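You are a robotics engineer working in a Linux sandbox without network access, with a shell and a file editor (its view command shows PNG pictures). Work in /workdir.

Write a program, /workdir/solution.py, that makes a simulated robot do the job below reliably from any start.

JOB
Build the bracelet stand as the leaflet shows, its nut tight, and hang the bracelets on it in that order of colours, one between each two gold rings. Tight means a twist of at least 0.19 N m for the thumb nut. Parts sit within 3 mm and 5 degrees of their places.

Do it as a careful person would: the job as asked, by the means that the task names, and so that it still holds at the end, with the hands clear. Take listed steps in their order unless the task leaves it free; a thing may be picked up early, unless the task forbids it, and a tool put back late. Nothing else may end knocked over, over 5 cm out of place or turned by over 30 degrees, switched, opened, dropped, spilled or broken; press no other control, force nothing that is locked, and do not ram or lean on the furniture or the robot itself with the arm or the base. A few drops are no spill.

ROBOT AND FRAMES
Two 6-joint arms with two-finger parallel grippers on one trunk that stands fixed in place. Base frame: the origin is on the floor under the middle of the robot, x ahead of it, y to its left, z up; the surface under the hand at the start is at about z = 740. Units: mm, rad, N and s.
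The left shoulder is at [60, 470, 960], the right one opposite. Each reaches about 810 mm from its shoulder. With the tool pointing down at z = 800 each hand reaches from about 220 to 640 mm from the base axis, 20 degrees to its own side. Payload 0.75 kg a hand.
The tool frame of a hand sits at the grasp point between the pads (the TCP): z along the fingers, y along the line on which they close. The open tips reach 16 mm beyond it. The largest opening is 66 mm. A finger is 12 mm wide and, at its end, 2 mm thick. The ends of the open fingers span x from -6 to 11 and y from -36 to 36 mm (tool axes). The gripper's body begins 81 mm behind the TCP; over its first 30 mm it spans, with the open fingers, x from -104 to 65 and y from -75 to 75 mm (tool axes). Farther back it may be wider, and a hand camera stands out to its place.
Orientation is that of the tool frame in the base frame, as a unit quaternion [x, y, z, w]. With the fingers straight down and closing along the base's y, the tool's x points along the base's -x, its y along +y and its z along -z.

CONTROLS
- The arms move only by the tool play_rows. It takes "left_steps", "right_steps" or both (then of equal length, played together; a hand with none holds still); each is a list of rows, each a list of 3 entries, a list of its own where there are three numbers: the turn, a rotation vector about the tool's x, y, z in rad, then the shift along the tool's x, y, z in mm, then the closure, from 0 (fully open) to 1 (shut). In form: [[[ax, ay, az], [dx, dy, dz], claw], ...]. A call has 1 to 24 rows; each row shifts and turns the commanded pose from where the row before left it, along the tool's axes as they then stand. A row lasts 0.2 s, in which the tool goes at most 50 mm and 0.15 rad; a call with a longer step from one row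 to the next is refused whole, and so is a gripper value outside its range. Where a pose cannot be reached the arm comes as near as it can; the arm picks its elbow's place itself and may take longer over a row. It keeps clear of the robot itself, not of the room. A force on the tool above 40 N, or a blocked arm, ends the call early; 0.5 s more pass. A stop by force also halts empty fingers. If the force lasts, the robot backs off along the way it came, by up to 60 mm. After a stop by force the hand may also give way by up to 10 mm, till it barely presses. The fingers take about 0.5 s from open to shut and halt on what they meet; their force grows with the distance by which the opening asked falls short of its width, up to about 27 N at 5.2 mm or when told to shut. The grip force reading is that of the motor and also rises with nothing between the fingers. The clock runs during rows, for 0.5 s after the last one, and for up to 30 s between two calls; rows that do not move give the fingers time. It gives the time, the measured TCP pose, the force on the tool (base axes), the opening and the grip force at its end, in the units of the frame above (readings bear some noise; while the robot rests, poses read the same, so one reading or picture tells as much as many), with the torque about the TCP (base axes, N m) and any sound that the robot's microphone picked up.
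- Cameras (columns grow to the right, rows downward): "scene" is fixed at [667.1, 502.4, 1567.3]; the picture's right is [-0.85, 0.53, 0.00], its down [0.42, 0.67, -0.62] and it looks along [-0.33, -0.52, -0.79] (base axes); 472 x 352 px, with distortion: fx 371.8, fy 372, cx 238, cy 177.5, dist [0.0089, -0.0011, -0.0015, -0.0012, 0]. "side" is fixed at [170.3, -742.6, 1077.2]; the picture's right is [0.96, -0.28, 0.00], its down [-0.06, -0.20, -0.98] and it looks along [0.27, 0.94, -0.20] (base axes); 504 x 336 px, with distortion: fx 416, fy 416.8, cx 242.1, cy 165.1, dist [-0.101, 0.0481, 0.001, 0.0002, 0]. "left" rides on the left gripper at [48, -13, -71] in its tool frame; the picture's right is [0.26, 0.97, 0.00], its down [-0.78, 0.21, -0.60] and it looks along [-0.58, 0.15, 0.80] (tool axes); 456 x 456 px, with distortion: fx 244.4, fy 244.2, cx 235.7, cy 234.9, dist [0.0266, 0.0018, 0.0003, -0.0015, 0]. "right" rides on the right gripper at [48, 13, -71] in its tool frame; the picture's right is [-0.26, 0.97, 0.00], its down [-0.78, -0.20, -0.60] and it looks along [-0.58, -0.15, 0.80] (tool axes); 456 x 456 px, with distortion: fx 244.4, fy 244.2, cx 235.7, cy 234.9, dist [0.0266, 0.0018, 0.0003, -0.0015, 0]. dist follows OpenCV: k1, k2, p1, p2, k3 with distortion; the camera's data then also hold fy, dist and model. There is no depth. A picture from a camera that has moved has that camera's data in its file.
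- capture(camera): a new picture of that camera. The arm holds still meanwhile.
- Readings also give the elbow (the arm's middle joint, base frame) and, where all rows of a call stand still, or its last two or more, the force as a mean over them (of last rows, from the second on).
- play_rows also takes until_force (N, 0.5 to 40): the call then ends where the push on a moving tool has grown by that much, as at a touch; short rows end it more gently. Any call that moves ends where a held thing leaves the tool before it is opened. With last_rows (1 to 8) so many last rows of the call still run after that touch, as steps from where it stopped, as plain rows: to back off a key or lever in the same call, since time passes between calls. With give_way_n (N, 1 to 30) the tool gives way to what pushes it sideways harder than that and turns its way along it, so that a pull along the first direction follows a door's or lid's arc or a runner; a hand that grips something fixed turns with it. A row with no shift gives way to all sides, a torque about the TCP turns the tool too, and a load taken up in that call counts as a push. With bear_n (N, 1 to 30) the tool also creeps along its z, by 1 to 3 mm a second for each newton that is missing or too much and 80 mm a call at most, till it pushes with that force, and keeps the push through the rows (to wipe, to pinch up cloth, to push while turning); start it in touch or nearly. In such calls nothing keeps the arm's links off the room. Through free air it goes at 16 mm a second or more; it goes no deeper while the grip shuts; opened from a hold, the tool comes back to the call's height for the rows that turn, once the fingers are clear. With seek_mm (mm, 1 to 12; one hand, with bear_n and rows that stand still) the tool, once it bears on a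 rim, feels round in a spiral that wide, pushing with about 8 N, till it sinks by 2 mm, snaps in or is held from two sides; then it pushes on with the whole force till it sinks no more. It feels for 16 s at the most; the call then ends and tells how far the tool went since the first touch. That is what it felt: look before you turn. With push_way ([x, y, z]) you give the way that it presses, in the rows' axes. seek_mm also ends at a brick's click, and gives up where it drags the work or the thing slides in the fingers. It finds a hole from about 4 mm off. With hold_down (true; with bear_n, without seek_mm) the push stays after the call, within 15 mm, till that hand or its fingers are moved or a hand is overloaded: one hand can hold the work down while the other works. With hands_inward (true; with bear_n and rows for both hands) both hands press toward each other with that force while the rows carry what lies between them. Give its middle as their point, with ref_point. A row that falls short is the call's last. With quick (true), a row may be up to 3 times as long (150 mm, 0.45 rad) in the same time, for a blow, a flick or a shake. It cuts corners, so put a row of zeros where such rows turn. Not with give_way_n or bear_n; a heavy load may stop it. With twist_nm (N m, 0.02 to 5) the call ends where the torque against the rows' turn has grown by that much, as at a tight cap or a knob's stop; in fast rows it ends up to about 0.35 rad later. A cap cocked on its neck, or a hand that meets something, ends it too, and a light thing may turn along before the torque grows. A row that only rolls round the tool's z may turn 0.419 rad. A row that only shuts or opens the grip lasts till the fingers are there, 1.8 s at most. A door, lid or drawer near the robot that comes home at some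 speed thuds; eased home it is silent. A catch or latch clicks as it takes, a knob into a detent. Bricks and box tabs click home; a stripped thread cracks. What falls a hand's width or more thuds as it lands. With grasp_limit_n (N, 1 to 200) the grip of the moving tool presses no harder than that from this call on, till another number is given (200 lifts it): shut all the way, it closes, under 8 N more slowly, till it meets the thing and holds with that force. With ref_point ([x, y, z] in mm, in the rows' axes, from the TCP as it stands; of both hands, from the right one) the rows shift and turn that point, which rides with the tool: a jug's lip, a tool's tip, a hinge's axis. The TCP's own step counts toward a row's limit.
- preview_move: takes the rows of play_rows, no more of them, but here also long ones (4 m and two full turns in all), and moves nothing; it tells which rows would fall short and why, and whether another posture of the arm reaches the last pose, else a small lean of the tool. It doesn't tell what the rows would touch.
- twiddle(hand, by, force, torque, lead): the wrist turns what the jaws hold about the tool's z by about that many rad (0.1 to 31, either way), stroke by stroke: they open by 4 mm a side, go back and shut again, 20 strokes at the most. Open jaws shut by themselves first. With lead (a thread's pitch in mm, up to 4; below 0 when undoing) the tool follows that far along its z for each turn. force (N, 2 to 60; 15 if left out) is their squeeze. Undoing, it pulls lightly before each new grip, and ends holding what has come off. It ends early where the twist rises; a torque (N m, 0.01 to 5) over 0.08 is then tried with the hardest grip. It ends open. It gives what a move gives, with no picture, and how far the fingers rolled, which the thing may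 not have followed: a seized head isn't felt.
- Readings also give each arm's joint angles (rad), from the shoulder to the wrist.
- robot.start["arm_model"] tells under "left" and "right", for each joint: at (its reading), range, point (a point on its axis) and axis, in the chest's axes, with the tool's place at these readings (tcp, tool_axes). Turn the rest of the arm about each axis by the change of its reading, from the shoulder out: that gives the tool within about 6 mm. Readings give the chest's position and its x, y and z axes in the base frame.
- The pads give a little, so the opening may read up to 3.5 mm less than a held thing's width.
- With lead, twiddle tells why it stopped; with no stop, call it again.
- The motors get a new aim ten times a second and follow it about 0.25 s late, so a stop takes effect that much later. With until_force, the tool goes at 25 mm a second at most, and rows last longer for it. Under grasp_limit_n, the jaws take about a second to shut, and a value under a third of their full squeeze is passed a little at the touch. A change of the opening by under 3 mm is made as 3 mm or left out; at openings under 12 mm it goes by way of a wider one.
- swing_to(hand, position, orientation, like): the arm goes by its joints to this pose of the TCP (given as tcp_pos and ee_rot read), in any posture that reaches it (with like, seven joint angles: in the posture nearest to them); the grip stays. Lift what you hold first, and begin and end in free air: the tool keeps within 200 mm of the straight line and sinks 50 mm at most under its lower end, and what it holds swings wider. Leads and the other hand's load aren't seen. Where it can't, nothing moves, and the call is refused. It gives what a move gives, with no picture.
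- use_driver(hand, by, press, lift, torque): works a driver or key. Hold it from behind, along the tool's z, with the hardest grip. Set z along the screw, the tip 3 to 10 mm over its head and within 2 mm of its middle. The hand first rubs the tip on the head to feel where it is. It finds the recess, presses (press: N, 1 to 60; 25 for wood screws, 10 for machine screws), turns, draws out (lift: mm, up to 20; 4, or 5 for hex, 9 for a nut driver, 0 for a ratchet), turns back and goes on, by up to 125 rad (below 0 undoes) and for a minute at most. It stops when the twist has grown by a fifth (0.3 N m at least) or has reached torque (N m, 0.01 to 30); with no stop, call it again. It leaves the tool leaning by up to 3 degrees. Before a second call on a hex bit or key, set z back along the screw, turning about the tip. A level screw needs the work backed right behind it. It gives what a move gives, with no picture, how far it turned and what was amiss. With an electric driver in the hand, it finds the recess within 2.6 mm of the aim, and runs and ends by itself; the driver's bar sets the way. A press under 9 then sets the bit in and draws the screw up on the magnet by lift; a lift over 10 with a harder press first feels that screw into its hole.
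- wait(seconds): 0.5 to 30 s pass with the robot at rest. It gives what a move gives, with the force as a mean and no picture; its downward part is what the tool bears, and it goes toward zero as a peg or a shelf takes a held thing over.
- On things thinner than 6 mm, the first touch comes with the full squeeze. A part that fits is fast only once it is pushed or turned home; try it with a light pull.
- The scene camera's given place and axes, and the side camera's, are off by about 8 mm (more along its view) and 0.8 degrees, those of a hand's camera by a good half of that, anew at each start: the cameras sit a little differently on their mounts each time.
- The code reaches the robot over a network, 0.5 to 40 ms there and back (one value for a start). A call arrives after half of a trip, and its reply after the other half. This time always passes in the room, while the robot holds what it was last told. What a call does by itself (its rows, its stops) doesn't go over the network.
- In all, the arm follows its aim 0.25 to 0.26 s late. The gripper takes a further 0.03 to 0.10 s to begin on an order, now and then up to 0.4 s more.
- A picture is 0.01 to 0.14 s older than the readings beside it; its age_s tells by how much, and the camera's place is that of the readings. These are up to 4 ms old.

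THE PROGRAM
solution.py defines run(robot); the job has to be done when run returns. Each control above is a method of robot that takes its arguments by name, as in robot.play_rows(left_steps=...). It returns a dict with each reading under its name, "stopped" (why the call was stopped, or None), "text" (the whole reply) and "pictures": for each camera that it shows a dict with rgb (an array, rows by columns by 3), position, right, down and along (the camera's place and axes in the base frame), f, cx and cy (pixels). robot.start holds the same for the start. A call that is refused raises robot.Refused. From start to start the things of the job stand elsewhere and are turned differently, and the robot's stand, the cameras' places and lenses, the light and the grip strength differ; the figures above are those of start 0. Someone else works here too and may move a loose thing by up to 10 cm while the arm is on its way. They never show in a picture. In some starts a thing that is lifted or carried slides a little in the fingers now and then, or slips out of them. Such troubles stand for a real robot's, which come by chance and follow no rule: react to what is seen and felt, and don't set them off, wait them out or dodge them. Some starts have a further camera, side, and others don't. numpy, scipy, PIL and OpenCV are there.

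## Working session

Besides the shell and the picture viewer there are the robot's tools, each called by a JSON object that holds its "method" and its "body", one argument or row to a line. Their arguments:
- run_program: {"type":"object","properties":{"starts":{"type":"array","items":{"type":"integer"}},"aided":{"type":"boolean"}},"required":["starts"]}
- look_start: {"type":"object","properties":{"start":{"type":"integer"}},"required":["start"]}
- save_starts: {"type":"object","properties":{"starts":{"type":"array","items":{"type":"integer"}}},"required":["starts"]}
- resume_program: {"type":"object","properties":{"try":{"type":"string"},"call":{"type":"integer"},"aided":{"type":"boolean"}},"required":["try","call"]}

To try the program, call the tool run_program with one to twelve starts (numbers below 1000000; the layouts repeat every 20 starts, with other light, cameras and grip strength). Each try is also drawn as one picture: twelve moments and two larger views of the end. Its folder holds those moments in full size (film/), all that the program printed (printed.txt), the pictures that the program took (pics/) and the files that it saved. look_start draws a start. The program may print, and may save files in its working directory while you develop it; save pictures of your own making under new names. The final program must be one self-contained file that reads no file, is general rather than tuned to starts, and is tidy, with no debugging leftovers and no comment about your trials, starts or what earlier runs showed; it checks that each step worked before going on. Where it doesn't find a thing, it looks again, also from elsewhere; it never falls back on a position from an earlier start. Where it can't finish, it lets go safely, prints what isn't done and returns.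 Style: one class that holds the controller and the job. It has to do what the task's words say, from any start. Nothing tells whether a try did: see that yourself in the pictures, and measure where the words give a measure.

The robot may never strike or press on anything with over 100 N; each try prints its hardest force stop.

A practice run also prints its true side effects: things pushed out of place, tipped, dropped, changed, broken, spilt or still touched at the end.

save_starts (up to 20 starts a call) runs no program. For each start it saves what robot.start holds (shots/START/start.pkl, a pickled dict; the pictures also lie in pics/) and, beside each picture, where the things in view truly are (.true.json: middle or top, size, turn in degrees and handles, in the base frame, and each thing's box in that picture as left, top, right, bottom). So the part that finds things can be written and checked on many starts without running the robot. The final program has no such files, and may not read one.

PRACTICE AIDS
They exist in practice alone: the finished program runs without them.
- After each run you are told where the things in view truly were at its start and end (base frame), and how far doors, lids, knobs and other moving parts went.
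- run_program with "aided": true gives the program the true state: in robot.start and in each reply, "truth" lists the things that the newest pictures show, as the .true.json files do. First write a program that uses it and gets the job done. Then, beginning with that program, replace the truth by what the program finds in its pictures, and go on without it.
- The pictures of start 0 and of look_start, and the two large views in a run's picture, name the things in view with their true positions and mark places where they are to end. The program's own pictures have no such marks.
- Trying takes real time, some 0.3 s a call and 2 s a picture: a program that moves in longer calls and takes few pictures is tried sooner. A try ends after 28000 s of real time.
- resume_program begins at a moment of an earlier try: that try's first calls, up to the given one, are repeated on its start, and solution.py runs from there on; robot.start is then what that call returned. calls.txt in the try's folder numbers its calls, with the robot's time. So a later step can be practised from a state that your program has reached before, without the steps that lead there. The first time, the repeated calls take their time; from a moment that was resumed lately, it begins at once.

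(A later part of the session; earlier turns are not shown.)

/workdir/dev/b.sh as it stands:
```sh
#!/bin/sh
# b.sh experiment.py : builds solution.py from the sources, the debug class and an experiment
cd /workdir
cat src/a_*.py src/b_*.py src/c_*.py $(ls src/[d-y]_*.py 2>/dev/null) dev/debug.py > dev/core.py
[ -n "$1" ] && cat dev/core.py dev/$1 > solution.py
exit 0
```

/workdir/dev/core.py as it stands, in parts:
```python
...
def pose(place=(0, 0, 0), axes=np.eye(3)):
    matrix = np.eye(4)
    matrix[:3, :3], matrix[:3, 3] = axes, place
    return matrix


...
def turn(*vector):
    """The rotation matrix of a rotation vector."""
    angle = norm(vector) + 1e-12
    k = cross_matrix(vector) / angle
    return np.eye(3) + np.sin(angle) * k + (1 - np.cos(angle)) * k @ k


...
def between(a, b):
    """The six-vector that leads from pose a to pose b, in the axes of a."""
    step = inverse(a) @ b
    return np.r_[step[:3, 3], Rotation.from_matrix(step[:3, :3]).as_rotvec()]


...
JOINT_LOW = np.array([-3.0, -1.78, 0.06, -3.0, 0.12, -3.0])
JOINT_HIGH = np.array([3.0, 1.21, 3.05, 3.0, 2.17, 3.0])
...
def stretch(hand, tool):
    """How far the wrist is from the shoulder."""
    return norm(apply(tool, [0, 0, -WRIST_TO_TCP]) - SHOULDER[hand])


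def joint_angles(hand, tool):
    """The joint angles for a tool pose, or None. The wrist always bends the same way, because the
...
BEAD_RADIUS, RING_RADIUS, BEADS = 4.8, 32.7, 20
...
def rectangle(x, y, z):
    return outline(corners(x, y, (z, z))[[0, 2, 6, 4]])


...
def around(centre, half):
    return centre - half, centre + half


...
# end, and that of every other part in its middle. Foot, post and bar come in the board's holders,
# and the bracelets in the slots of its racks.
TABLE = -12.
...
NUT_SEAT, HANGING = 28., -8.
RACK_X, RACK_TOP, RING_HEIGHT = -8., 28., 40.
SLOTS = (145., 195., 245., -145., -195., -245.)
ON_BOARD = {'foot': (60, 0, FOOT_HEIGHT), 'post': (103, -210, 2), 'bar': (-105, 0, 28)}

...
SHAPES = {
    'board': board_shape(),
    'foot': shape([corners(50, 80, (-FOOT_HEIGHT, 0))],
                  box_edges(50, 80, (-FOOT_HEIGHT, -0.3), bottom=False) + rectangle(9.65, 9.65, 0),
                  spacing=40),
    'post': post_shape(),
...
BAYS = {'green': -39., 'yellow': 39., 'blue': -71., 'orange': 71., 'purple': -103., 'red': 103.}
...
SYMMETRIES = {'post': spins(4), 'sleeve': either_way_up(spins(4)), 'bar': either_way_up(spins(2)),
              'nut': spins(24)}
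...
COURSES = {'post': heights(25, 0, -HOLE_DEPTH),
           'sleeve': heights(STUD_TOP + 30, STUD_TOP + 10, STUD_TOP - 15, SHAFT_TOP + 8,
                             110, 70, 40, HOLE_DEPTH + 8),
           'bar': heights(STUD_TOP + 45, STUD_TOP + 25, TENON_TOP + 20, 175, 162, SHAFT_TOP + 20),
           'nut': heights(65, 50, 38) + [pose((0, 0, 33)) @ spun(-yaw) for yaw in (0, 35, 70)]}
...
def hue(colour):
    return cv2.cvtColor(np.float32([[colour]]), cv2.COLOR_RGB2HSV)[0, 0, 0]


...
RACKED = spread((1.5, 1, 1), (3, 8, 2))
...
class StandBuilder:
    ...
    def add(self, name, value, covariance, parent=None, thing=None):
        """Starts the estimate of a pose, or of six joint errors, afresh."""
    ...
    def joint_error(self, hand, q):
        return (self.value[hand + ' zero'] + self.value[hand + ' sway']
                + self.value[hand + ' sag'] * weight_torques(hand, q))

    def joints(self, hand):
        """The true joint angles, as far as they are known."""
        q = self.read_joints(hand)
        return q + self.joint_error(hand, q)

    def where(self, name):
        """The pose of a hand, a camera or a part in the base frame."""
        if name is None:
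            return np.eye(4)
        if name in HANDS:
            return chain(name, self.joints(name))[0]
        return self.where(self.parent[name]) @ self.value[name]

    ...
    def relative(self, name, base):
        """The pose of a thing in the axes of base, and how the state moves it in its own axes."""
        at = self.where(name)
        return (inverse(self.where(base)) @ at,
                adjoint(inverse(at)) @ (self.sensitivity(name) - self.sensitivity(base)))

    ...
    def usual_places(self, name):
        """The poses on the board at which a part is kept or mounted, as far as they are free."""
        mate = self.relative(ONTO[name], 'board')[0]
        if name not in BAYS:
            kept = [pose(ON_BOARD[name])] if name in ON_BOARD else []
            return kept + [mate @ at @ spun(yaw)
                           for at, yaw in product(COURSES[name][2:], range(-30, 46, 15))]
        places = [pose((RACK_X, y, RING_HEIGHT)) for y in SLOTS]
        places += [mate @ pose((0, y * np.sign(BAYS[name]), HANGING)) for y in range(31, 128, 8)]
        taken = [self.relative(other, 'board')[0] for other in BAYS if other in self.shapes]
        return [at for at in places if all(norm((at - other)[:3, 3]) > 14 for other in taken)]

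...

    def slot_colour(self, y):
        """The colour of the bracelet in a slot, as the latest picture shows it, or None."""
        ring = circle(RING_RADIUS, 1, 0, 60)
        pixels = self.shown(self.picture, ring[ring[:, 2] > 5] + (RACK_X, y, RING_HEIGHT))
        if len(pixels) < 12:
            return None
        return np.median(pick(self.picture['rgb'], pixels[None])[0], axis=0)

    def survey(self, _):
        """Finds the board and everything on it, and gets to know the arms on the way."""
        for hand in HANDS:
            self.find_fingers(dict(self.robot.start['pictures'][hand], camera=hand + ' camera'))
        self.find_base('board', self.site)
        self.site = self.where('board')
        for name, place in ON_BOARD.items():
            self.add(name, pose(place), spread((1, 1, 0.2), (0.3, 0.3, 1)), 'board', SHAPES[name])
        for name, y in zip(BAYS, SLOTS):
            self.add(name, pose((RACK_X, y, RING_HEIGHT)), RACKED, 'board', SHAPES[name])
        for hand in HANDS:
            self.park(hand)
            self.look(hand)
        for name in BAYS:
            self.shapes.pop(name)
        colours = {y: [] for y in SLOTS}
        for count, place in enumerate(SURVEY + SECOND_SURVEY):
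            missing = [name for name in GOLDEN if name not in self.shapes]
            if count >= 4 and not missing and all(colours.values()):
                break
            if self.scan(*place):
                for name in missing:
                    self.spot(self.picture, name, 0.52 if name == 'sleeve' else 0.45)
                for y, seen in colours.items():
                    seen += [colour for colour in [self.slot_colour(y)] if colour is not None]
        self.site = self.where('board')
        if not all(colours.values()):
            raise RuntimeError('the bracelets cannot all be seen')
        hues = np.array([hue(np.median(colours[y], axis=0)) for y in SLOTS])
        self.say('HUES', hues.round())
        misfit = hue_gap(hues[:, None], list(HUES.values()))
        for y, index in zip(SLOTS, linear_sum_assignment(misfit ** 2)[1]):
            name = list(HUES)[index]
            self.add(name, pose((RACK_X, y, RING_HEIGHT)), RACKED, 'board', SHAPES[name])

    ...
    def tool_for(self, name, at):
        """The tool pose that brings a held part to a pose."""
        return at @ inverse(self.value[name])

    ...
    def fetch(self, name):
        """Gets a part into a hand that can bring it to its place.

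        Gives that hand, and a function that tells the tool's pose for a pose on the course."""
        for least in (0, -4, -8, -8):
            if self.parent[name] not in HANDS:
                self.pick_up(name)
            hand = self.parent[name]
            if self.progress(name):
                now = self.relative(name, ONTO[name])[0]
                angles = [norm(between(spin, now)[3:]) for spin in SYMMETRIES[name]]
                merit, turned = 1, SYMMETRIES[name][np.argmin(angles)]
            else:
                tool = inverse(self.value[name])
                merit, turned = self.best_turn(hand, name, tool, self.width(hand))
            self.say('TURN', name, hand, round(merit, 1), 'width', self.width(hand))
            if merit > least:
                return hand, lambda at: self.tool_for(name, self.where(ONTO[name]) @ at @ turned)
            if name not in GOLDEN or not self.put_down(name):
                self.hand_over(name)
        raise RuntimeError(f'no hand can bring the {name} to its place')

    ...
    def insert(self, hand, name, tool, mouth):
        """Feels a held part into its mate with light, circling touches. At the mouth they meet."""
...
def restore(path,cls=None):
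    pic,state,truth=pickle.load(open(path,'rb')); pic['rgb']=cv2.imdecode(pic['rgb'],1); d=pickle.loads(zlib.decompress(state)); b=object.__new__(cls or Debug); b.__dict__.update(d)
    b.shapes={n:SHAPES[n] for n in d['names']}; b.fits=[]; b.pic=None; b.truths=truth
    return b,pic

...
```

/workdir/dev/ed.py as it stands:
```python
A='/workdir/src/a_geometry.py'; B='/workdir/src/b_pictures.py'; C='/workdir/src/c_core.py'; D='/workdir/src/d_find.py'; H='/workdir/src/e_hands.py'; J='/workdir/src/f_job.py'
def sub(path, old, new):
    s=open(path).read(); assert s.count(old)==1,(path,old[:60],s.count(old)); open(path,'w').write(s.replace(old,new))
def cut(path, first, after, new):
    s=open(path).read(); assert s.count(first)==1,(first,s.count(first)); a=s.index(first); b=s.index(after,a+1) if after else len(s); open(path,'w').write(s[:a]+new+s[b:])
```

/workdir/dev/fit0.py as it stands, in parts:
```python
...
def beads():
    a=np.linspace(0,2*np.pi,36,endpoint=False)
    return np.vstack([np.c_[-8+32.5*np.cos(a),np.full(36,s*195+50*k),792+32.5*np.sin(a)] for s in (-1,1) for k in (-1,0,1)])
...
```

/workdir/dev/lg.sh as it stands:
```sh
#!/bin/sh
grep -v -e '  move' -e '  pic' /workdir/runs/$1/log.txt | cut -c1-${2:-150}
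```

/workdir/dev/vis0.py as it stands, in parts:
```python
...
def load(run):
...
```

```bash
cd /workdir && du -sh runs && python dev/final.py && cp solution.py v/final_057.py && sh dev/lg.sh 057_start82 220 | tail -22; echo; sh dev/lg.sh 057_start86 200 | awk '/MARK post/{on=1} on{print} /MARK sleeve/{exit}' | cut -c1-170 | head -50
```

```text
2.4G	runs
unused {'run', '__init__', '_'}
undefined {'trouble', 'refusal', 'StandBuilder'}
no such attribute set()
unused in survey {'seen'}
2203 lines
[ 997.2] PICK blue left -5.5 [ 8.1 -0.  -5.9] [-8.0, 145.0, 40.0, 0.0, 0.0, 0.0]
[1015.5] TURN blue left -inf width 8.2
[1024.2] OVER blue 13.2 1 [-0.   9.8 -1.9]
[1047.4] TURN blue right 10.8 width 8.2
[1075.8] HUNG blue True [-0.3  0.5 -0.9] [-0.1, 0.3] -1.4 
[1075.8] MARK blue call 617
[1075.8] PICK orange right -5.6 [ 8.1 -0.  -5.9] [-8.0, -245.0, 40.0, 0.0, 0.0, 0.0]
[1096.6] TURN orange right -inf width 8.2
[1105.5] OVER orange 13.1 1 [ 0.2 -9.8 -1.9]
[1128.2] TURN orange left 10.1 width 8.2
[1159.7] HUNG orange True [1.1 1.1 0.6] [0.6, 0.7] 1.12 
[1159.7] MARK orange call 665
[1159.7] PICK purple right 13.3 [ 8.1 -0.  -5.9] [-8.0, -195.0, 40.0, 0.0, 0.0, 0.0]
[1190.9] TURN purple right 11.9 width 8.2
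[1207.6] HUNG purple True [0.  0.4 0.2] [0.4, -0.2] -1.65 
[1207.6] MARK purple call 694
[1207.6] PICK red left 13.2 [ 8.1 -0.  -5.9] [-8.0, 195.0, 40.0, 0.0, 0.0, 0.0]
[1236.9] TURN red left 11.7 width 8.2
[1256.3] HUNG red True [ 1.  -0.7  0.6] [-0.1, -0.6] 0.75 
[1256.3] MARK red call 723
[1271.3] CHECK [-0.29, 0.26, 135.12, -0.03, -0.24, -0.16] [([-0.2, 0.4, -0.1], [-0.1, -0.1]), ([0.0, -0.3, 0.3], [1.0, 0.0]), ([-0.3, 0.6, -0.4], [-0.8, 0.4]), ([0.1, 1.2, 0.3], [1.3, -0.1]), ([-0.9, -0.2, -0.2], [-0.1, 
[1271.3] MARK foot call 730

[  99.4] MARK post call 61
[ 112.2] FOUND sleeve [151.12, -115.89, 2.29, 0.87, 30.08, -3.02] [(2.53, [0.75], [150.0, -114.0, 3.0], [0.5, 0.0, 0.8]), (2.47, [0.74], [155.0, -114.0, 2.0], [0.4, 0.0, 
[ 112.2] PICK sleeve right -15.4 [ 3.1  6.  -7.4] [151.12, -115.89, 2.29, 0.87, 30.08, -3.02]
[ 131.7] TURN sleeve right 5.5 width 44.1
[ 134.5]   TEXT stopped in row 4 (right hand): the held thing left the tool; the commanded pose is now the measured one
[ 134.5] TROUBLE sleeve the sleeve has slipped out of the fingers ['mount:1941', 'lower:1918', 'bring:1905', 'travel:1325', 'follow:2291', 'follow:1202', 'play:2285', 'pl
[ 134.5] MARK trouble_sleeve1 call 78
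[ 173.2] FOUND sleeve [151.49, -116.67, 3.79, -24.67, 25.0, -94.02] [(3.83, [0.72, 0.62], [151.0, -116.0, 3.0], [0.5, -0.0, 0.9]), (1.18, [0.34, 0.18], [60.0, 1.0, 149.0]
[ 208.0] FOUND sleeve [152.61, -116.62, 3.49, -7.5, -150.18, -2.11] [(6.25, [0.67, 0.69, 0.67], [152.0, -117.0, 3.0], [-0.5, 0.0, -0.9]), (6.14, [0.65, 0.69, 0.65], [152.
[ 208.0] PICK sleeve right -5.4 [ 3.4  5.8 -7.4] [152.61, -116.62, 3.49, -7.5, -150.18, -2.11]
[ 240.1] TURN sleeve right 2.2 width 44.1
[ 252.7] OBSERVER [435.1 158.3 935.9] [ 6.4 -6.3 -4.5]
[ 262.7] HOVER sleeve [0.39, -0.92, 145.6, 0.77, 179.97, -0.79]
[ 267.6] PECK sleeve [0.36, -0.37, 139.18, 0.45, 178.91, -0.21]
[ 267.6] TROUBLE sleeve a place is out of reach ['mount:1941', 'lower:1921', 'move:1244', 'trace:1230', 'reaching:171']
[ 267.6] MARK trouble_sleeve2 call 139
[ 276.3] FOUND sleeve [7.73, -0.37, 15.68, 24.35, 57.06, 40.82] [(2.49, [0.8], [9.0, -0.0, 13.0], [0.8, -0.0, 0.6]), (2.49, [0.8], [9.0, -0.0, 13.0], [0.8, -0.0, 0.5])]
[ 279.1]   TEXT heard: thud
[ 319.9] FOUND sleeve [59.18, -0.41, 33.55, -1.52, 3.6, -1.58] [(5.8, [0.51, 0.74, 0.82], [60.0, 0.0, 34.0], [0.0, 0.0, 1.0]), (5.25, [0.45, 0.69, 0.77], [60.0, 0.0, 34.0
[ 362.0] FOUND sleeve [60.04, 0.01, 33.84, 0.8, -0.21, 179.54] [(5.69, [0.58, 0.59, 0.69], [61.0, 0.0, 34.0], [-0.0, 0.0, 1.0]), (5.67, [0.58, 0.59, 0.68], [61.0, 0.0, 34
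[ 362.0] MARK sleeve call 167
```

```bash
cd /workdir && ls runs/057_start82/o*.jpg | tail -2; awk '/MARK post/{on=1} on&&/pic/{printf "%s%s:%s ", $1,$2,$4} /MARK sleeve/{exit}' runs/057_start86/log.txt; python - <<'E'
import cv2,numpy as np,glob
fs=sorted(glob.glob('runs/057_start82/o*.jpg'))[-2:]
import re
n=[int(m.group(2)) for m in (re.match(r'\[ *([\d.]+)\]   pic (\d+) right',l) for l in open('runs/057_start86/log.txt')) if m and (127<float(m.group(1))<133 or 239<float(m.group(1))<241 or 267<float(m.group(1))<268)]
print(n)
fs+=['runs/057_start86/o%03d.jpg'%k for k in n[-4:]]
ims=[cv2.resize(cv2.imread(f)[::-1,::-1][200:800,150:750],(500,500),interpolation=cv2.INTER_AREA) for f in fs]
cv2.imwrite('v/a.png',np.vstack([np.hstack(ims[:3]),np.hstack(ims[3:6])]))
E
```

```text
runs/057_start82/o310.jpg
runs/057_start82/o311.jpg
[112.2]:33 [121.0]:34 [123.5]:35 [126.6]:36 [128.0]:37 [131.7]:38 [159.3]:39 [165.9]:40 [191.4]:41 [194.7]:42 [198.6]:43 [224.9]:44 [227.6]:45 [230.7]:46 [232.1]:47 [233.6]:48 [236.4]:49 [240.1]:50 [244.8]:51 [252.7]:52 [252.7]:53 [255.3]:54 [255.3]:55 [258.2]:56 [258.2]:57 [260.8]:58 [260.8]:59 [262.7]:60 [262.7]:61 [267.6]:62 [267.6]:63 [276.3]:64 [301.6]:65 [306.0]:66 [311.7]:67 [342.1]:68 [346.5]:69 [352.7]:70 [37, 38, 50, 63]
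```

View /workdir/v/a.png

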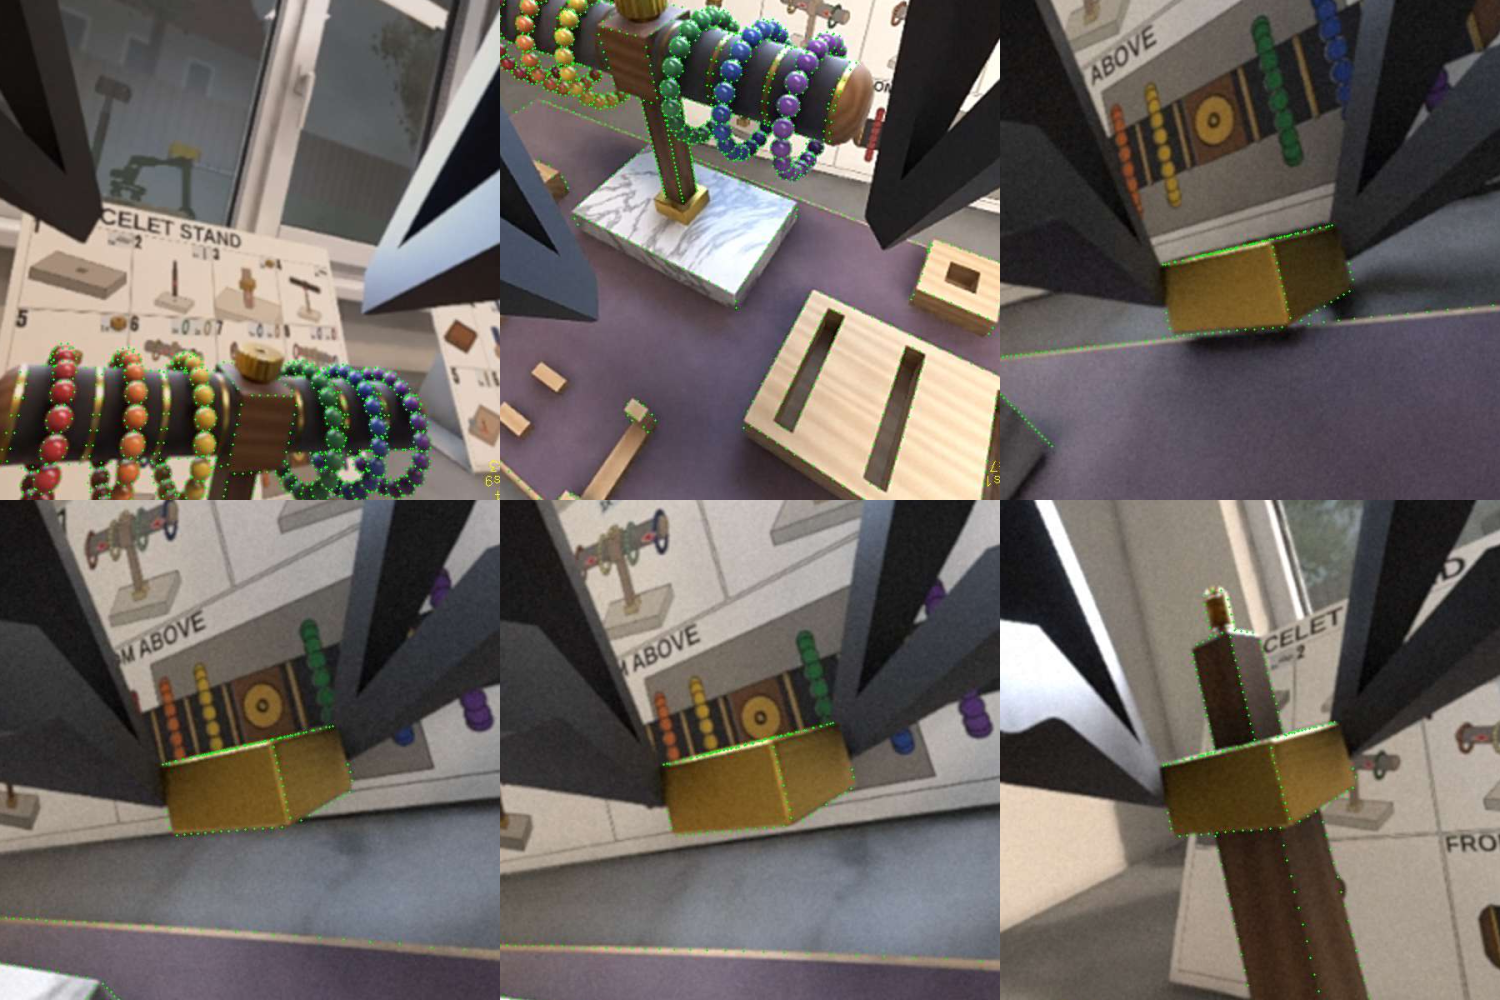

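```bash
cd /workdir && sh dev/b.sh && cat > dev/oor.py <<'E'
import sys; sys.path.insert(0,'/workdir/dev')
from core import *
import core,os; os.chdir('/workdir/v')
lo,hi=JOINT_LOW.copy(),JOINT_HIGH.copy()
core.JOINT_LOW[:]=-9; core.JOINT_HIGH[:]=9
for n in (51,63):
    b,pic=restore('/workdir/runs/057_start86/p%03d.pkl'%n)
    now=b.relative('sleeve','post')[0]; turned=min(SYMMETRIES['sleeve'],key=lambda s:norm(between(s,now)[3:]))
    print(n,'err',b.joint_error('right',b.joints('right')).round(3).tolist())
    for at in COURSES['sleeve']:
        t=b.tool_for('sleeve',b.where('post')@at@turned); print(at[2,3],joint_angles('right',t).round(2).tolist(),round(stretch('right',t)))
st=pickle.load(open('/workdir/runs/057_start86/start.pkl','rb'))
m=st['arm_model']['right']; print([j['range'] for j in (m['joints'] if 'joints' in m else m.values()) if isinstance(j,dict)])
E
python dev/oor.py; sh dev/lg.sh 057_start73 200 | awk '/MARK sleeve/{on=1} on{print} /MARK bar/{exit}' | cut -c1-170
```

```text
51 err [-0.008, -0.004, 0.005, 0.04, 0.005, -0.022]
215.0 [0.96, 0.68, 1.13, -0.48, 0.32, 0.55] 541
195.0 [0.96, 0.7, 1.16, -0.56, 0.28, 0.64] 537
170.0 [0.96, 0.73, 1.19, -0.7, 0.23, 0.79] 533
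143.0 [0.96, 0.77, 1.21, -0.92, 0.18, 1.01] 529
110.0 [0.96, 0.82, 1.23, -1.3, 0.15, 1.39] 527
70.0 [0.96, 0.9, 1.23, -1.81, 0.15, 1.91] 527
40.0 [0.96, 0.96, 1.22, -2.1, 0.17, 2.2] 529
28.0 [0.96, 0.99, 1.21, -2.19, 0.18, 2.29] 530
63 err [-0.007, -0.006, 0.01, 0.041, 0.003, -0.02]
215.0 [0.95, 0.69, 1.11, -0.34, 0.32, 0.42] 544
195.0 [0.95, 0.71, 1.14, -0.41, 0.28, 0.48] 540
170.0 [0.95, 0.74, 1.17, -0.52, 0.22, 0.6] 535
143.0 [0.95, 0.77, 1.2, -0.7, 0.17, 0.79] 532
110.0 [0.95, 0.83, 1.22, -1.09, 0.12, 1.17] 529
70.0 [0.95, 0.9, 1.22, -1.76, 0.11, 1.85] 528
40.0 [0.95, 0.96, 1.21, -2.15, 0.13, 2.24] 530
28.0 [0.95, 0.99, 1.2, -2.26, 0.14, 2.35] 531
[]
[ 181.8] MARK sleeve call 110
[ 181.8] PICK bar left 9.5 [ 5.3 -0.  -8.5] [-105.0, 0.0, 28.0, 0.0, 0.0, 0.0]
[ 209.3] TURN bar left 14.0 width 39.1
[ 212.5]   TEXT stopped in row 7 (left hand): the held thing left the tool; the commanded pose is now the measured one
[ 212.5] TROUBLE bar the bar has slipped out of the fingers ['mount:1941', 'lower:1918', 'bring:1905', 'travel:1325', 'follow:2291', 'follow:1202', 'play:2285', 'play:115
[ 212.5] MARK trouble_bar1 call 125
[ 250.7] FOUND bar [-29.12, 14.68, 34.44, -10.9, 143.3, 14.56] [(6.49, [0.61, 0.57, 0.56], [-30.0, 15.0, 34.0], [0.6, 0.2, -0.8]), (5.88, [0.57, 0.49, 0.56], [-30.0, 14.0
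[ 288.6] FOUND bar [-28.91, 14.42, 33.91, 11.18, -35.79, 8.58] [(7.61, [0.68, 0.66, 0.56], [-29.0, 15.0, 34.0], [0.6, 0.2, -0.8]), (7.61, [0.68, 0.66, 0.56], [-29.0, 15.0
[ 288.6] PICK bar left 10.0 [-0.8  1.2 -9.9] [-28.91, 14.42, 33.91, 11.18, -35.79, 8.58]
[ 317.2] TURN bar left 13.7 width 38.9
[ 337.9] OBSERVER [334.  -46.  973.7] [ 9.   3.3 -2.7]
[ 344.9] HOVER bar [0.42, -0.26, 199.22, -0.54, -0.02, 179.89]
[ 349.9] PECK bar [0.13, -0.05, 187.26, -0.04, 0.34, 179.77]
[ 357.0] SEAT bar [0.06, 0.03, 155.91, -0.9, 0.23, 179.42]
[ 362.0] LEFT bar [0.35, 0.25, 155.95, -0.33, 0.14, 179.69]
[ 362.0] MARK bar call 195
```

```bash
cd /workdir && for p in post sleeve bar nut green yellow blue orange purple red; do echo -n "$p: "; cat runs/049_*/log.txt runs/057_*/log.txt | sed 's/\[ */[/' | awk -v p=$p '$2=="TURN" && $3==p && $5!="-inf" {print $5}' | sort -n | tr '\n' ' '; echo; done; for p in post sleeve bar nut; do echo -n "pecks $p: "; for f in runs/057_*/log.txt; do echo -n "$(grep -c "PECK $p" $f) "; done; echo; done; grep -h "TEXT" runs/057_*/log.txt | sed 's/^\[[ 0-9.]*\]//; s/[0-9.]\+/N/g' | sort | uniq -c | sort -rn | cut -c1-200
```

```text
post: 7.5 7.8 8.5 9.3 9.5 9.9 11.5 12.2 12.3 12.9 13.3 13.4 13.6 13.6 13.7 13.8 13.8 13.8 13.9 14.0 14.3 14.4 14.4 14.6 
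sleeve: -10.4 -8.5 1.4 1.9 2.2 3.7 4.0 5.5 5.6 6.0 6.1 7.5 7.6 8.4 10.4 11.2 11.3 11.7 11.9 12.4 12.4 12.5 12.9 13.3 13.9 14.1 14.2 
bar: 12.9 13.7 13.9 13.9 13.9 13.9 13.9 13.9 13.9 13.9 13.9 13.9 14.0 14.0 14.0 14.0 14.0 14.0 14.0 14.0 14.0 14.0 14.5 14.8 14.8 
nut: 9.3 12.7 13.9 14.9 14.9 15.0 15.1 15.1 15.1 15.1 15.1 15.1 15.1 15.1 15.1 15.1 15.1 15.2 15.2 15.2 15.2 15.2 15.4 15.5 
green: 8.3 9.1 9.4 9.7 9.7 10.0 10.1 10.4 10.5 10.7 10.8 10.8 10.8 10.9 11.0 11.0 11.1 11.6 11.8 11.9 11.9 11.9 11.9 11.9 
yellow: 8.6 9.2 9.6 9.9 10.1 10.5 10.8 11.0 11.1 11.2 11.2 11.3 11.4 11.6 11.7 11.8 11.8 11.8 11.8 11.8 11.9 12.0 12.2 13.8 
blue: 7.2 8.8 9.6 10.4 10.5 10.7 10.8 10.9 11.0 11.0 11.2 11.2 11.3 11.3 11.7 11.8 11.8 11.9 11.9 11.9 11.9 11.9 12.1 12.3 
orange: 1 1 8.9 9.5 9.5 9.8 10.0 10.1 10.2 10.4 10.6 10.6 10.8 10.8 11.2 11.3 11.3 11.7 11.8 11.8 11.8 11.8 11.8 11.8 12.3 12.5 
purple: 1 1 8.0 9.4 11.2 11.3 11.7 11.7 11.8 11.9 11.9 11.9 11.9 11.9 11.9 11.9 11.9 11.9 11.9 12.0 12.0 12.0 12.0 12.0 12.0 12.3 
red: 1 9.8 9.9 10.4 10.4 10.6 10.9 11.0 11.2 11.3 11.7 11.7 11.8 11.8 11.8 11.8 11.8 11.8 11.8 11.8 11.8 11.8 11.8 11.9 13.1 
pecks post: 1 1 1 1 1 1 1 1 3 1 1 5 
pecks sleeve: 1 1 1 2 1 1 2 1 1 3 1 1 
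pecks bar: 1 1 1 2 1 1 1 1 1 1 2 1 
pecks nut: 1 1 1 2 1 1 1 2 1 2 1 1 
     24    TEXT stopped in row N (left hand): the torque grew by the amount asked; the commanded pose is now the measured one
      1    TEXT stopped in row N (right hand): the held thing left the tool; the commanded pose is now the measured one
      1    TEXT stopped in row N (left hand): the held thing left the tool; the commanded pose is now the measured one
      1    TEXT heard: thud
```

```bash
cd /workdir && for r in 87 84; do sh dev/lg.sh 057_start$r 120 | awk '/MARK board/{on=1} on{print} /MARK post/{exit}'; done; for f in runs/049_*/log.txt; do echo -n "$(basename $(dirname $f)|cut -c10-):$(grep -c "PECK post" $f) "; done
```

```text
[  36.2] MARK board call 15
[  36.2] PICK post right 7.0 [ 5.6  5.6 -6.2] [103.0, -210.0, 2.0, 0.0, 0.0, 0.0]
[  65.2] TURN post right 11.5 width 24.2
[  77.6] OBSERVER [494.8 160.  870.8] [ 4.1 -4.1 -8.1]
[  82.5] HOVER post [-0.26, -0.51, 0.25, -0.1, 0.32, 0.1]
[  87.5] PECK post [1.21, 1.33, -0.27, -0.27, 0.13, -0.26]
[  91.7] HOVER post [-0.74, 0.75, 1.79, 0.33, 0.29, -0.29]
[  96.6] PECK post [0.71, 1.69, -0.8, 0.09, -0.31, -0.02]
[ 100.9] HOVER post [-0.92, -0.22, 1.63, -0.09, 0.08, -0.08]
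[ 105.8] PECK post [0.99, 0.49, -0.67, 0.22, -0.32, -0.09]
[ 110.5] HOVER post [0.5, 0.8, 5.35, 0.11, -0.12, 0.01]
[ 115.4] PECK post [2.32, 2.08, -0.35, 0.41, -0.22, -0.09]
[ 127.2] HOVER post [-0.07, 0.89, 5.03, -0.06, -0.34, 0.26]
[ 132.2] PECK post [-0.17, 0.55, -3.16, 0.15, -0.17, 0.23]
[ 134.9] SEAT post [-0.29, -0.25, -16.94, -1.43, 1.18, 0.37]
[ 137.0] SEAT post [0.26, 0.08, -21.0, 0.03, -0.13, -0.0]
[ 142.7] LEFT post [0.02, 0.01, -21.04, 0.13, 0.01, -0.06]
[ 142.7] MARK post call 104
[  33.5] MARK board call 14
[  33.5] PICK post right 11.3 [ 0.1  8.8 -4.7] [103.0, -210.0, 2.0, 0.0, 0.0, 0.0]
[  60.9] TURN post right 13.7 width 17.3
[  72.2] OBSERVER [437.2  62.9 868.7] [ 6.6 -2.4 -7.1]
[  77.0] HOVER post [-0.35, -0.95, 2.65, -0.24, 0.13, 0.05]
[  82.0] PECK post [3.14, 0.66, -0.35, 0.37, -0.31, -0.26]
[  86.2] HOVER post [-0.46, 0.12, 1.71, -0.17, -0.13, 0.03]
[  91.3] PECK post [0.71, 0.56, -1.36, -1.32, 0.36, -0.13]
[  96.0] HOVER post [0.14, 0.42, 4.18, -0.01, -0.36, -0.01]
[ 100.9] PECK post [0.07, 0.96, -5.75, -0.48, 0.21, -0.59]
[ 103.8] SEAT post [0.27, -0.18, -14.62, -2.0, 0.69, -0.48]
[ 106.2] SEAT post [-0.05, -1.27, -19.69, -1.3, 0.07, -0.11]
[ 111.1] LEFT post [-0.25, -1.05, -21.01, 0.14, 0.02, -0.11]
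[ 111.1] MARK post call 72
52:5 53:1 54:2 55:2 56:1 57:1 58:3 59:1 61:1 62:1 66:2 69:2 
```

```bash
cd /workdir && grep -h "PICK \(green\|red\|purple\|blue\|yellow\|orange\)" runs/057_*/log.txt runs/049_*/log.txt | grep -v "0.0, 0.0, 0.0\]" | cut -c10-110; grep -h "PICK green" runs/057_*/log.txt | grep "0.0, 0.0, 0.0\]" | cut -c10-60
```

```text
PICK green left -5.5 [ 7.1 -0.2 -7.1] [-8.85, 246.04, 39.85, -1.6, -9.09, 0.12]
PICK green left -5.5 [ 7.  -0.3 -7.1] [-8.64, 246.15, 39.81, -1.94, -8.9, 0.24]
PICK red left 12.5 [ 7.  -0.2 -7.1] [-8.76, 196.27, 39.65, -1.32, -9.03, 0.46]
PICK green left -5.5 [ 7.  -0.2 -7.1] [-8.78, 246.19, 39.74, -1.86, -8.83, 0.28]
PICK green left -5.5 [ 7.1 -0.3 -7.1] [-8.76, 246.27, 39.88, -1.74, -9.2, 0.26]
PICK green left -5.5 [ 7.  -0.3 -7.1] [-8.81, 246.27, 39.78, -2.02, -8.82, 0.17]
PICK green left -5.5 [ 7.1 -0.3 -7. ] [-8.74, 246.04, 39.82, -1.78, -9.19, 0.32]
PICK purple right 13.4 [ 8.9 -0.3 -4.6] [-7.89, -193.85, 39.36, -1.33, -8.84, -0.04]
PICK purple left 7.8 [10.  -0.1 -0.2] [60.59, -104.37, 152.45, -1.58, -35.23, -0.18]
PICK red left 12.3 [ 8.   0.1 -6. ] [58.92, 101.31, 155.17, 159.8, 0.56, -82.42]
PICK green left -5.5 [ 7.1 -0.2 -7.1] [-8.7, 246.25, 39.7, -1.55, -8.77, 0.23]
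PICK orange left 8.1 [10.   0.5 -0.1] [59.43, 73.39, 153.73, -1.18, 1.18, -177.06]
PICK green left -5.5 [ 7.1 -0.2 -7.1] [-8.8, 246.1, 39.78, -1.54, -9.18, 0.27]
PICK green left -5.5 [ 7.  -0.2 -7.1] [-8.64, 246.17, 39.81, -1.79, -8.8, 0.18]
PICK orange left 8.5 [10.  -0.1 -0.1] [63.01, 72.94, 153.56, 0.91, -1.34, 179.6]
PICK purple right 11.0 [ 9.7 -0.5 -2.5] [53.58, -102.14, 151.66, 0.03, -21.74, -2.54]
PICK green left -5.5 [ 7.1 -0.2 -7. ] [-8.65, 246.06, 39.88, -1.78, -9.32, 0.14]
PICK green left -5.5 [ 7.  -0.2 -7.1] [-8.76, 246.17, 39.82, -1.8, -9.05, 0.24]
PICK green left -5.6 [ 7.  -0.2 -7.2] [-8.94, 246.31, 39.53, -1.45, -8.43, 0.44]
PICK green left -5.7 [ 8.1 -0.  -5.9] [-8.0, 245.0,
PICK green left -5.7 [ 8.1 -0.  -5.9] [-8.0, 245.0,
PICK green left 9.0 [ 5.8 -0.  -8.1] [-8.0, 245.0, 
PICK green left -5.7 [ 8.1 -0.  -5.9] [-8.0, 245.0,
PICK green left -5.7 [ 8.1 -0.1 -5.9] [-8.0, 245.0,
PICK green left -4.9 [ 8.1  0.1 -5.9] [-8.0, 245.0,
PICK green left -5.7 [ 8.1 -0.  -5.9] [-8.0, 245.0,
PICK green left -5.8 [ 8.1 -0.  -5.9] [-8.0, 245.0,
PICK green left -5.7 [ 8.1 -0.1 -5.9] [-8.0, 245.0,
PICK green left -5.0 [ 8.1 -0.2 -5.9] [-8.0, 245.0,
PICK green left 10.6 [ 5.8 -0.  -8.1] [-8.0, 245.0,
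PICK green left -5.0 [ 8.1  0.  -5.9] [-8.0, 245.0,
```

```bash
cd /workdir && grep -n "RING_HEIGHT" src/*.py && python - <<'E'
exec(open('dev/ed.py').read())
sub(A,"""SLOTS = (145., 195., 245., -145., -195., -245.)
""","""SLOTS = {y: pose((RACK_X, y, RING_HEIGHT), turn(0, np.pi / BEADS, 0))
         for y in (145., 195., 245., -145., -195., -245.)}
""")
sub(A,"# and the bracelets in the slots of its racks.","# and the bracelets in the slots of its racks, where each stands on two of its beads.")
sub(D,"        places = [pose((RACK_X, y, RING_HEIGHT)) for y in SLOTS]\n","        places = list(SLOTS.values())\n")
sub(D,"""        for name, y in zip(BAYS, SLOTS):
            self.add(name, pose((RACK_X, y, RING_HEIGHT)), RACKED, 'board', SHAPES[name])""","""        for name, y in zip(BAYS, SLOTS):
            self.add(name, SLOTS[y], RACKED, 'board', SHAPES[name])""")
sub(D,"self.add(name, pose((RACK_X, y, RING_HEIGHT)), RACKED, 'board', SHAPES[name])","self.add(name, SLOTS[y], RACKED, 'board', SHAPES[name])")
sub(H,"for least in (0, -4, -8, -8):","for least in (3, -4, -8, -8):")
sub(H,"merit, turned = 1, SYMMETRIES","merit, turned = np.inf, SYMMETRIES")
E
grep -n "SLOTS" src/*.py dev/dry.py dev/debug.py | cut -c1-170; grep -n "self.value\[[a-z]*\]\[.*\] *[-+*]\?= " src/*.py; python dev/final.py; sh dev/b.sh; cat dev/dry.py | head -50 | cut -c1-220
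```

```text
src/a_geometry.py:281:RACK_X, RACK_TOP, RING_HEIGHT = -8., 28., 40.
src/d_find.py:133:        places = [pose((RACK_X, y, RING_HEIGHT)) for y in SLOTS]
src/d_find.py:216:        pixels = self.shown(self.picture, ring[ring[:, 2] > 5] + (RACK_X, y, RING_HEIGHT))
src/d_find.py:230:            self.add(name, pose((RACK_X, y, RING_HEIGHT)), RACKED, 'board', SHAPES[name])
src/d_find.py:254:            self.add(name, pose((RACK_X, y, RING_HEIGHT)), RACKED, 'board', SHAPES[name])
src/a_geometry.py:282:SLOTS = {y: pose((RACK_X, y, RING_HEIGHT), turn(0, np.pi / BEADS, 0))
src/a_geometry.py:319:    edges += [edge for y in SLOTS
src/d_find.py:133:        places = list(SLOTS.values())
src/d_find.py:229:        for name, y in zip(BAYS, SLOTS):
src/d_find.py:230:            self.add(name, SLOTS[y], RACKED, 'board', SHAPES[name])
src/d_find.py:236:        colours = {y: [] for y in SLOTS}
src/d_find.py:249:        hues = np.array([hue(np.median(colours[y], axis=0)) for y in SLOTS])
src/d_find.py:252:        for y, index in zip(SLOTS, linear_sum_assignment(misfit ** 2)[1]):
src/d_find.py:254:            self.add(name, SLOTS[y], RACKED, 'board', SHAPES[name])
dev/dry.py:21:        for n,y in zip(('blue','red','green','yellow','purple','orange'),SLOTS): s.add(n,pose((RACK_X,y,40)),RACKED,'board',SHAPES[n])
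dev/debug.py:81:        for n,y in zip(('blue','red','green','yellow','purple','orange'),SLOTS): s.add(n,pose((RACK_X,y,40)),spread((1.5,1,1),(3,8,2)),'board',SHAPES[n])
unused {'__init__', '_', 'run'}
undefined {'trouble', 'StandBuilder', 'refusal'}
no such attribute set()
unused in survey {'seen'}
2204 lines
import sys,json,glob
exec(open('/workdir/dev/core.py').read())
def truth(s):
    T={}
    for f in glob.glob(f'/workdir/shots/{s}/**/*.true.json',recursive=True):
        d=json.load(open(f)); d=d if isinstance(d,list) else d.get('things',d)
        for o in d: T[o['name']]=o
    return T
def true_rest(T,n,B):
    o=T[n]; p=np.array(o['centre'])-B; tilt=o.get('tilt',0)*DEG
    bey=board_edge(*p[:2]); out=np.array([np.sign(p[0]),0,0] if bey==abs(p[0])-140 else [0,np.sign(p[1]),0])
    return pose(p,turn(*np.cross(UP,out)*tilt))@spun(o['yaw'])
class Dry(Debug):
    def __init__(s,start):
        st=pickle.load(open(f'/workdir/shots/{start}/start.pkl','rb')); s.out=[]
        super().__init__(SimpleNamespace(start=st)); s.reading=dict(st); s.TT=truth(start); s.rows=0; s.want={}
        B=np.array(s.TT['bracelet board']['centre']); B[2]=752
        s.add('board',pose(B),spread(1,1),None,SHAPES['board']); s.site=s.where('board')
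        for n,p in ON_BOARD.items(): s.add(n,pose(p),spread(1,1),'board',SHAPES[n])
        for n,t in (('sleeve','square sleeve'),('nut','thumb nut')): s.add(n,true_rest(s.TT,t,B),spread(1,1),'board',SHAPES[n])
        for n,y in zip(('blue','red','green','yellow','purple','orange'),SLOTS): s.add(n,pose((RACK_X,y,40)),RACKED,'board',SHAPES[n])
    def mark(s,n): pass
    def say(s,*a):
        if a[0] in SHOW: print('    ',*a)
    def look(s,hand,*names,slack=1): s.picture=None; return {n:True for n in names}
    def spot(s,p,n): return True
    def take(s,hand,name,way): s.want[hand]=way.width; super().take(hand,name,way)
    def set_opening(s,hand,o,**k): s.opening[hand]=o; s.reading[hand+'_gripper_width']=o or s.want.get(hand,26)-1
    def grip_nut(s,hand,*a):
        s.value['nut'][2,3]=28; s.want[hand]=26; super().grip_nut(hand,*a)
    def follow(s,hand,path,free=True,**o):
        s.rows+=len(path); q=path[-1]*JOINT_SIGNS[hand]; s.reading[hand+'_joint angles']=np.insert(q,2,0)
        s.reading['stopped']='torque grew' if 'twist_nm' in o else None
        if 'twist_nm' in o: raise RuntimeError('torque grew')
    def recover(s,t): raise RuntimeError('dry')
    def T(s,n=None): return ''
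    def insert(s,hand,name,tool,mouth): s.move(hand,tool(raised(mouth,4)),tool(raised(mouth,-5)))
SHOW=('TROUBLE','NO OBSERVER','PUT','PICK','TURN','OVER','STROKE')
if __name__=='__main__':
  for st in map(int,sys.argv[1:]):
    b=Dry(st); t=time.process_time(); print('start',st,b.site[:3,3])
    try:
        for h in HANDS: b.park(h)
        b.done.append('board') or b.work() if not os.environ.get("SL") else (b.mount("post"),b.mount("sleeve"))
    except RuntimeError as e: print('  FAILED',e)
    print('  rows',b.rows,'cpu %.0f'%(time.process_time()-t))
```

```bash
cd /workdir && python - <<'E'
exec(open('dev/ed.py').read())
sub(A,"""SLOTS = {y: pose((RACK_X, y, RING_HEIGHT), turn(0, np.pi / BEADS, 0))
         for y in (145., 195., 245., -145., -195., -245.)}
""","""SLOTS = [pose((RACK_X, y, RING_HEIGHT), turn(0, np.pi / BEADS, 0))
         for y in (145, 195, 245, -145, -195, -245)]
""")
sub(A,"""    edges += [edge for y in SLOTS
              for edge in rectangle(around(RACK_X, 39.3), around(y, 5.9), RACK_TOP)]""","""    edges += [edge for slot in SLOTS
              for edge in rectangle(around(RACK_X, 39.3), around(slot[1, 3], 5.9), RACK_TOP)]""")
sub(D,"places = list(SLOTS.values())\n        places += [mate @ pose((0, y * np.sign(BAYS[name]), HANGING)) for y in range(31, 128, 8)]","hung = [mate @ pose((0, y * np.sign(BAYS[name]), HANGING)) for y in range(31, 128, 8)]")
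sub(D,"return [at for at in places if all(","return [at for at in SLOTS + hung if all(")
sub(D,"def slot_colour(self, y):","def slot_colour(self, slot):")
sub(D,"ring[ring[:, 2] > 5] + (RACK_X, y, RING_HEIGHT))","ring[ring[:, 2] > 5] + slot[:3, 3])")
sub(D,"""        for name, y in zip(BAYS, SLOTS):
            self.add(name, SLOTS[y],""","""        for name, slot in zip(BAYS, SLOTS):
            self.add(name, slot,""")
sub(D,"colours = {y: [] for y in SLOTS}","colours = [[] for _ in SLOTS]")
sub(D,"not missing and all(colours.values())","not missing and all(colours)")
sub(D,"""                for y, seen in colours.items():
                    seen += [colour for colour in [self.slot_colour(y)] if colour is not None]""","""                for colour, seen in zip(map(self.slot_colour, SLOTS), colours):
                    if colour is not None:
                        seen.append(colour)""")
sub(D,"if not all(colours.values()):","if not all(colours):")
sub(D,"hue(np.median(colours[y], axis=0)) for y in SLOTS]","hue(np.median(seen, axis=0)) for seen in colours]")
sub(D,"for y, index in zip(SLOTS,","for slot, index in zip(SLOTS,")
sub(D,"self.add(name, SLOTS[y],","self.add(name, slot,")
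sub('dev/dry.py',"s.add(n,pose((RACK_X,y,40)),RACKED","s.add(n,y,RACKED")
sub('dev/debug.py',"s.add(n,pose((RACK_X,y,40)),spread","s.add(n,y,spread")
E
python dev/final.py; sh dev/b.sh; cd v; (python ../dev/dry.py 0 6 9 > d1.txt 2>&1 &); python ../dev/dry.py 1 7 > d2.txt 2>&1; sleep 50; cat d1.txt d2.txt | grep -e start -e PICK -e TROUBLE -e FAIL -e Mishap -e rows -e Error -e PUT | awk '$1=="PICK"{printf "%s %s %s; ",$2,substr($3,1,1),$4; next} {print}' | cut -c1-260
```

```text
unused {'_', 'run', '__init__'}
undefined {'StandBuilder', 'trouble', 'refusal'}
no such attribute set()
2204 lines
start 1 [535.  35. 752.]
post r 7.2; sleeve r 1.3; bar l 3.6; nut l 4.0; green l -5.6; yellow r -5.5; blue l -5.5; orange r -5.6; purple r 13.3; red l 13.2;   rows 2291 cpu 38
start 7 [485.  85. 752.]
post r 7.0; sleeve l 3.9; bar l 9.5; nut l 12.6; green l -5.6; yellow l 10.4; blue l -5.5; orange r -5.5; purple r 13.4; red l 12.5;   rows 2178 cpu 40
```

```bash
cd /workdir/v; sleep 20; cat d1.txt | grep -e start -e PICK -e TROUBLE -e FAIL -e Mishap -e rows -e Error -e PUT | awk '$1=="PICK"{printf "%s %s %s; ",$2,substr($3,1,1),$4; next} {print}' | cut -c1-260; cd /workdir; for f in runs/049_*/log.txt runs/057_*/log.txt; do echo -n "$(basename $(dirname $f)|cut -c10-):$(sed 's/\[ */[/' $f | awk '$2=="TURN" && $3=="sleeve"{printf "%s ",$5}'); "; done; rm -rf runs/057_*/pics; find runs -path '*057_*' \( -name 'p[0-9]*.pkl' -o -name 'o*.jpg' \) -delete; du -sh runs; python dev/final.py; cp solution.py v/final_058.py; rm -rf src_058; cp -r src src_058
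```

```text
52:11.2 ; 53:12.9 ; 54:7.5 ; 55:3.7 ; 56:6.0 ; 57:14.1 ; 58:-10.4 8.4 ; 59:13.3 ; 61:5.6 ; 62:-inf 7.6 ; 66:1.4 ; 69:-inf 14.2 ; 73:13.9 ; 75:12.5 ; 78:10.4 ; 79:11.3 ; 80:11.7 ; 81:1.9 ; 82:-inf 12.4 ; 83:11.9 ; 84:-8.5 12.4 ; 85:6.1 ; 86:5.5 2.2 ; 87:4.0 ; 496M	runs
unused {'run', '_', '__init__'}
undefined {'trouble', 'StandBuilder', 'refusal'}
no such attribute set()
2204 lines
```

```bash
cd /workdir/v; cat d1.txt | grep -e start -e PICK -e TROUBLE -e FAIL -e Mishap -e rows -e Error -e PUT | awk '$1=="PICK"{printf "%s %s %s; ",$2,substr($3,1,1),$4; next} {print}' | cut -c1-260; sed "s#exec(open('/workdir/dev/core.py').read())#exec(open('/workdir/dev/core.py').read().replace('for least in (3,','for least in (20,'))#" ../dev/dry.py > dry20.py; SL=1 python dry20.py 1 5 16 > d3.txt 2>&1 & SL=1 python dry20.py 6 7 15 > d4.txt 2>&1; wait; cat d3.txt d4.txt | grep -v post | cut -c1-120
```

```text
start 1 [535.  35. 752.]
     PICK sleeve right 1.3 [ 7.9 -0.4 -6.2] [-165.0, 7.0, -4.0, 0.0, 0.0, 132.0]
     TURN sleeve right 4.8 width 44
     PUT sleeve 1.2819330890018046 [-113.5 -194.8    8. ]
     PICK sleeve right 1.3 [ 7.4 -2.7 -6.2] [-113.54, -194.82, 8.0, -0.0, 0.0, 114.58]
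     TURN sleeve right 4.8 width 44
  rows 637 cpu 43
start 5 [535.  35. 752.]
     PICK sleeve left 7.9 [ 7.1 -3.5 -6.2] [29.0, 321.0, -4.0, 0.0, 0.0, 64.0]
     TURN sleeve left 9.9 width 31
     PUT sleeve 7.465723565517826 [-119.4  191.1    8. ]
     PICK sleeve left 7.5 [ 0.4 -7.9 -6.2] [-119.41, 191.14, 8.0, -0.0, 0.0, 3.15]
     TURN sleeve left 7.5 width 31
  rows 618 cpu 18
start 16 [535.  35. 752.]
     PICK sleeve left 7.3 [ 6.9 -3.8 -6.2] [-164.0, -3.0, -4.0, 0.0, 0.0, 61.0]
     TURN sleeve left 7.5 width 31
     PUT sleeve 7.458006669229842 [-111.4  221.     8. ]
     PICK sleeve left 7.5 [ 0.9 -7.8 -6.2] [-111.43, 220.99, 8.0, -0.0, -0.0, 96.21]
     TURN sleeve left 7.5 width 31
  rows 606 cpu 18
start 6 [435.  85. 752.]
     PICK sleeve right -11.1 [ 2.9  5.8 -7.6] [151.0, -116.0, 3.0, -25.1, 23.82, -90.5]
     TURN sleeve right 0.8 width 44
     PUT sleeve 9.067197891402973 [-106.5 -253.6    8. ]
     PICK sleeve left 9.1 [ 4.9 -6.2 -6.2] [-106.48, -253.59, 8.0, 0.0, -0.0, -51.54]
     TURN sleeve left 13.9 width 31
  rows 643 cpu 20
start 7 [485.  85. 752.]
     PICK sleeve left 3.9 [ 4.2  0.  -9.1] [149.0, 226.0, 4.0, -27.41, 27.41, -86.94]
     TURN sleeve left 4.3 width 31
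     PUT sleeve 11.721233832268084 [-102.8  217.6    8. ]
     PICK sleeve left 11.7 [ 6.3  4.7 -6.2] [-102.8, 217.63, 8.0, 0.0, -0.0, -53.67]
     TURN sleeve left 14.0 width 31
  rows 613 cpu 25
start 15 [435.  35. 752.]
     PICK sleeve left 11.4 [ 2.6  3.7 -8.9] [138.0, 298.0, 3.0, -27.74, -4.64, -18.62]
     TURN sleeve left 13.9 width 31
     PUT sleeve 7.268332966739731 [-113.6  232.1    8. ]
     PICK sleeve left 7.3 [ 0.5 -7.9 -6.2] [-113.56, 232.12, 8.0, 0.0, -0.0, -176.12]
     TURN sleeve left 7.3 width 31
  rows 636 cpu 22
```

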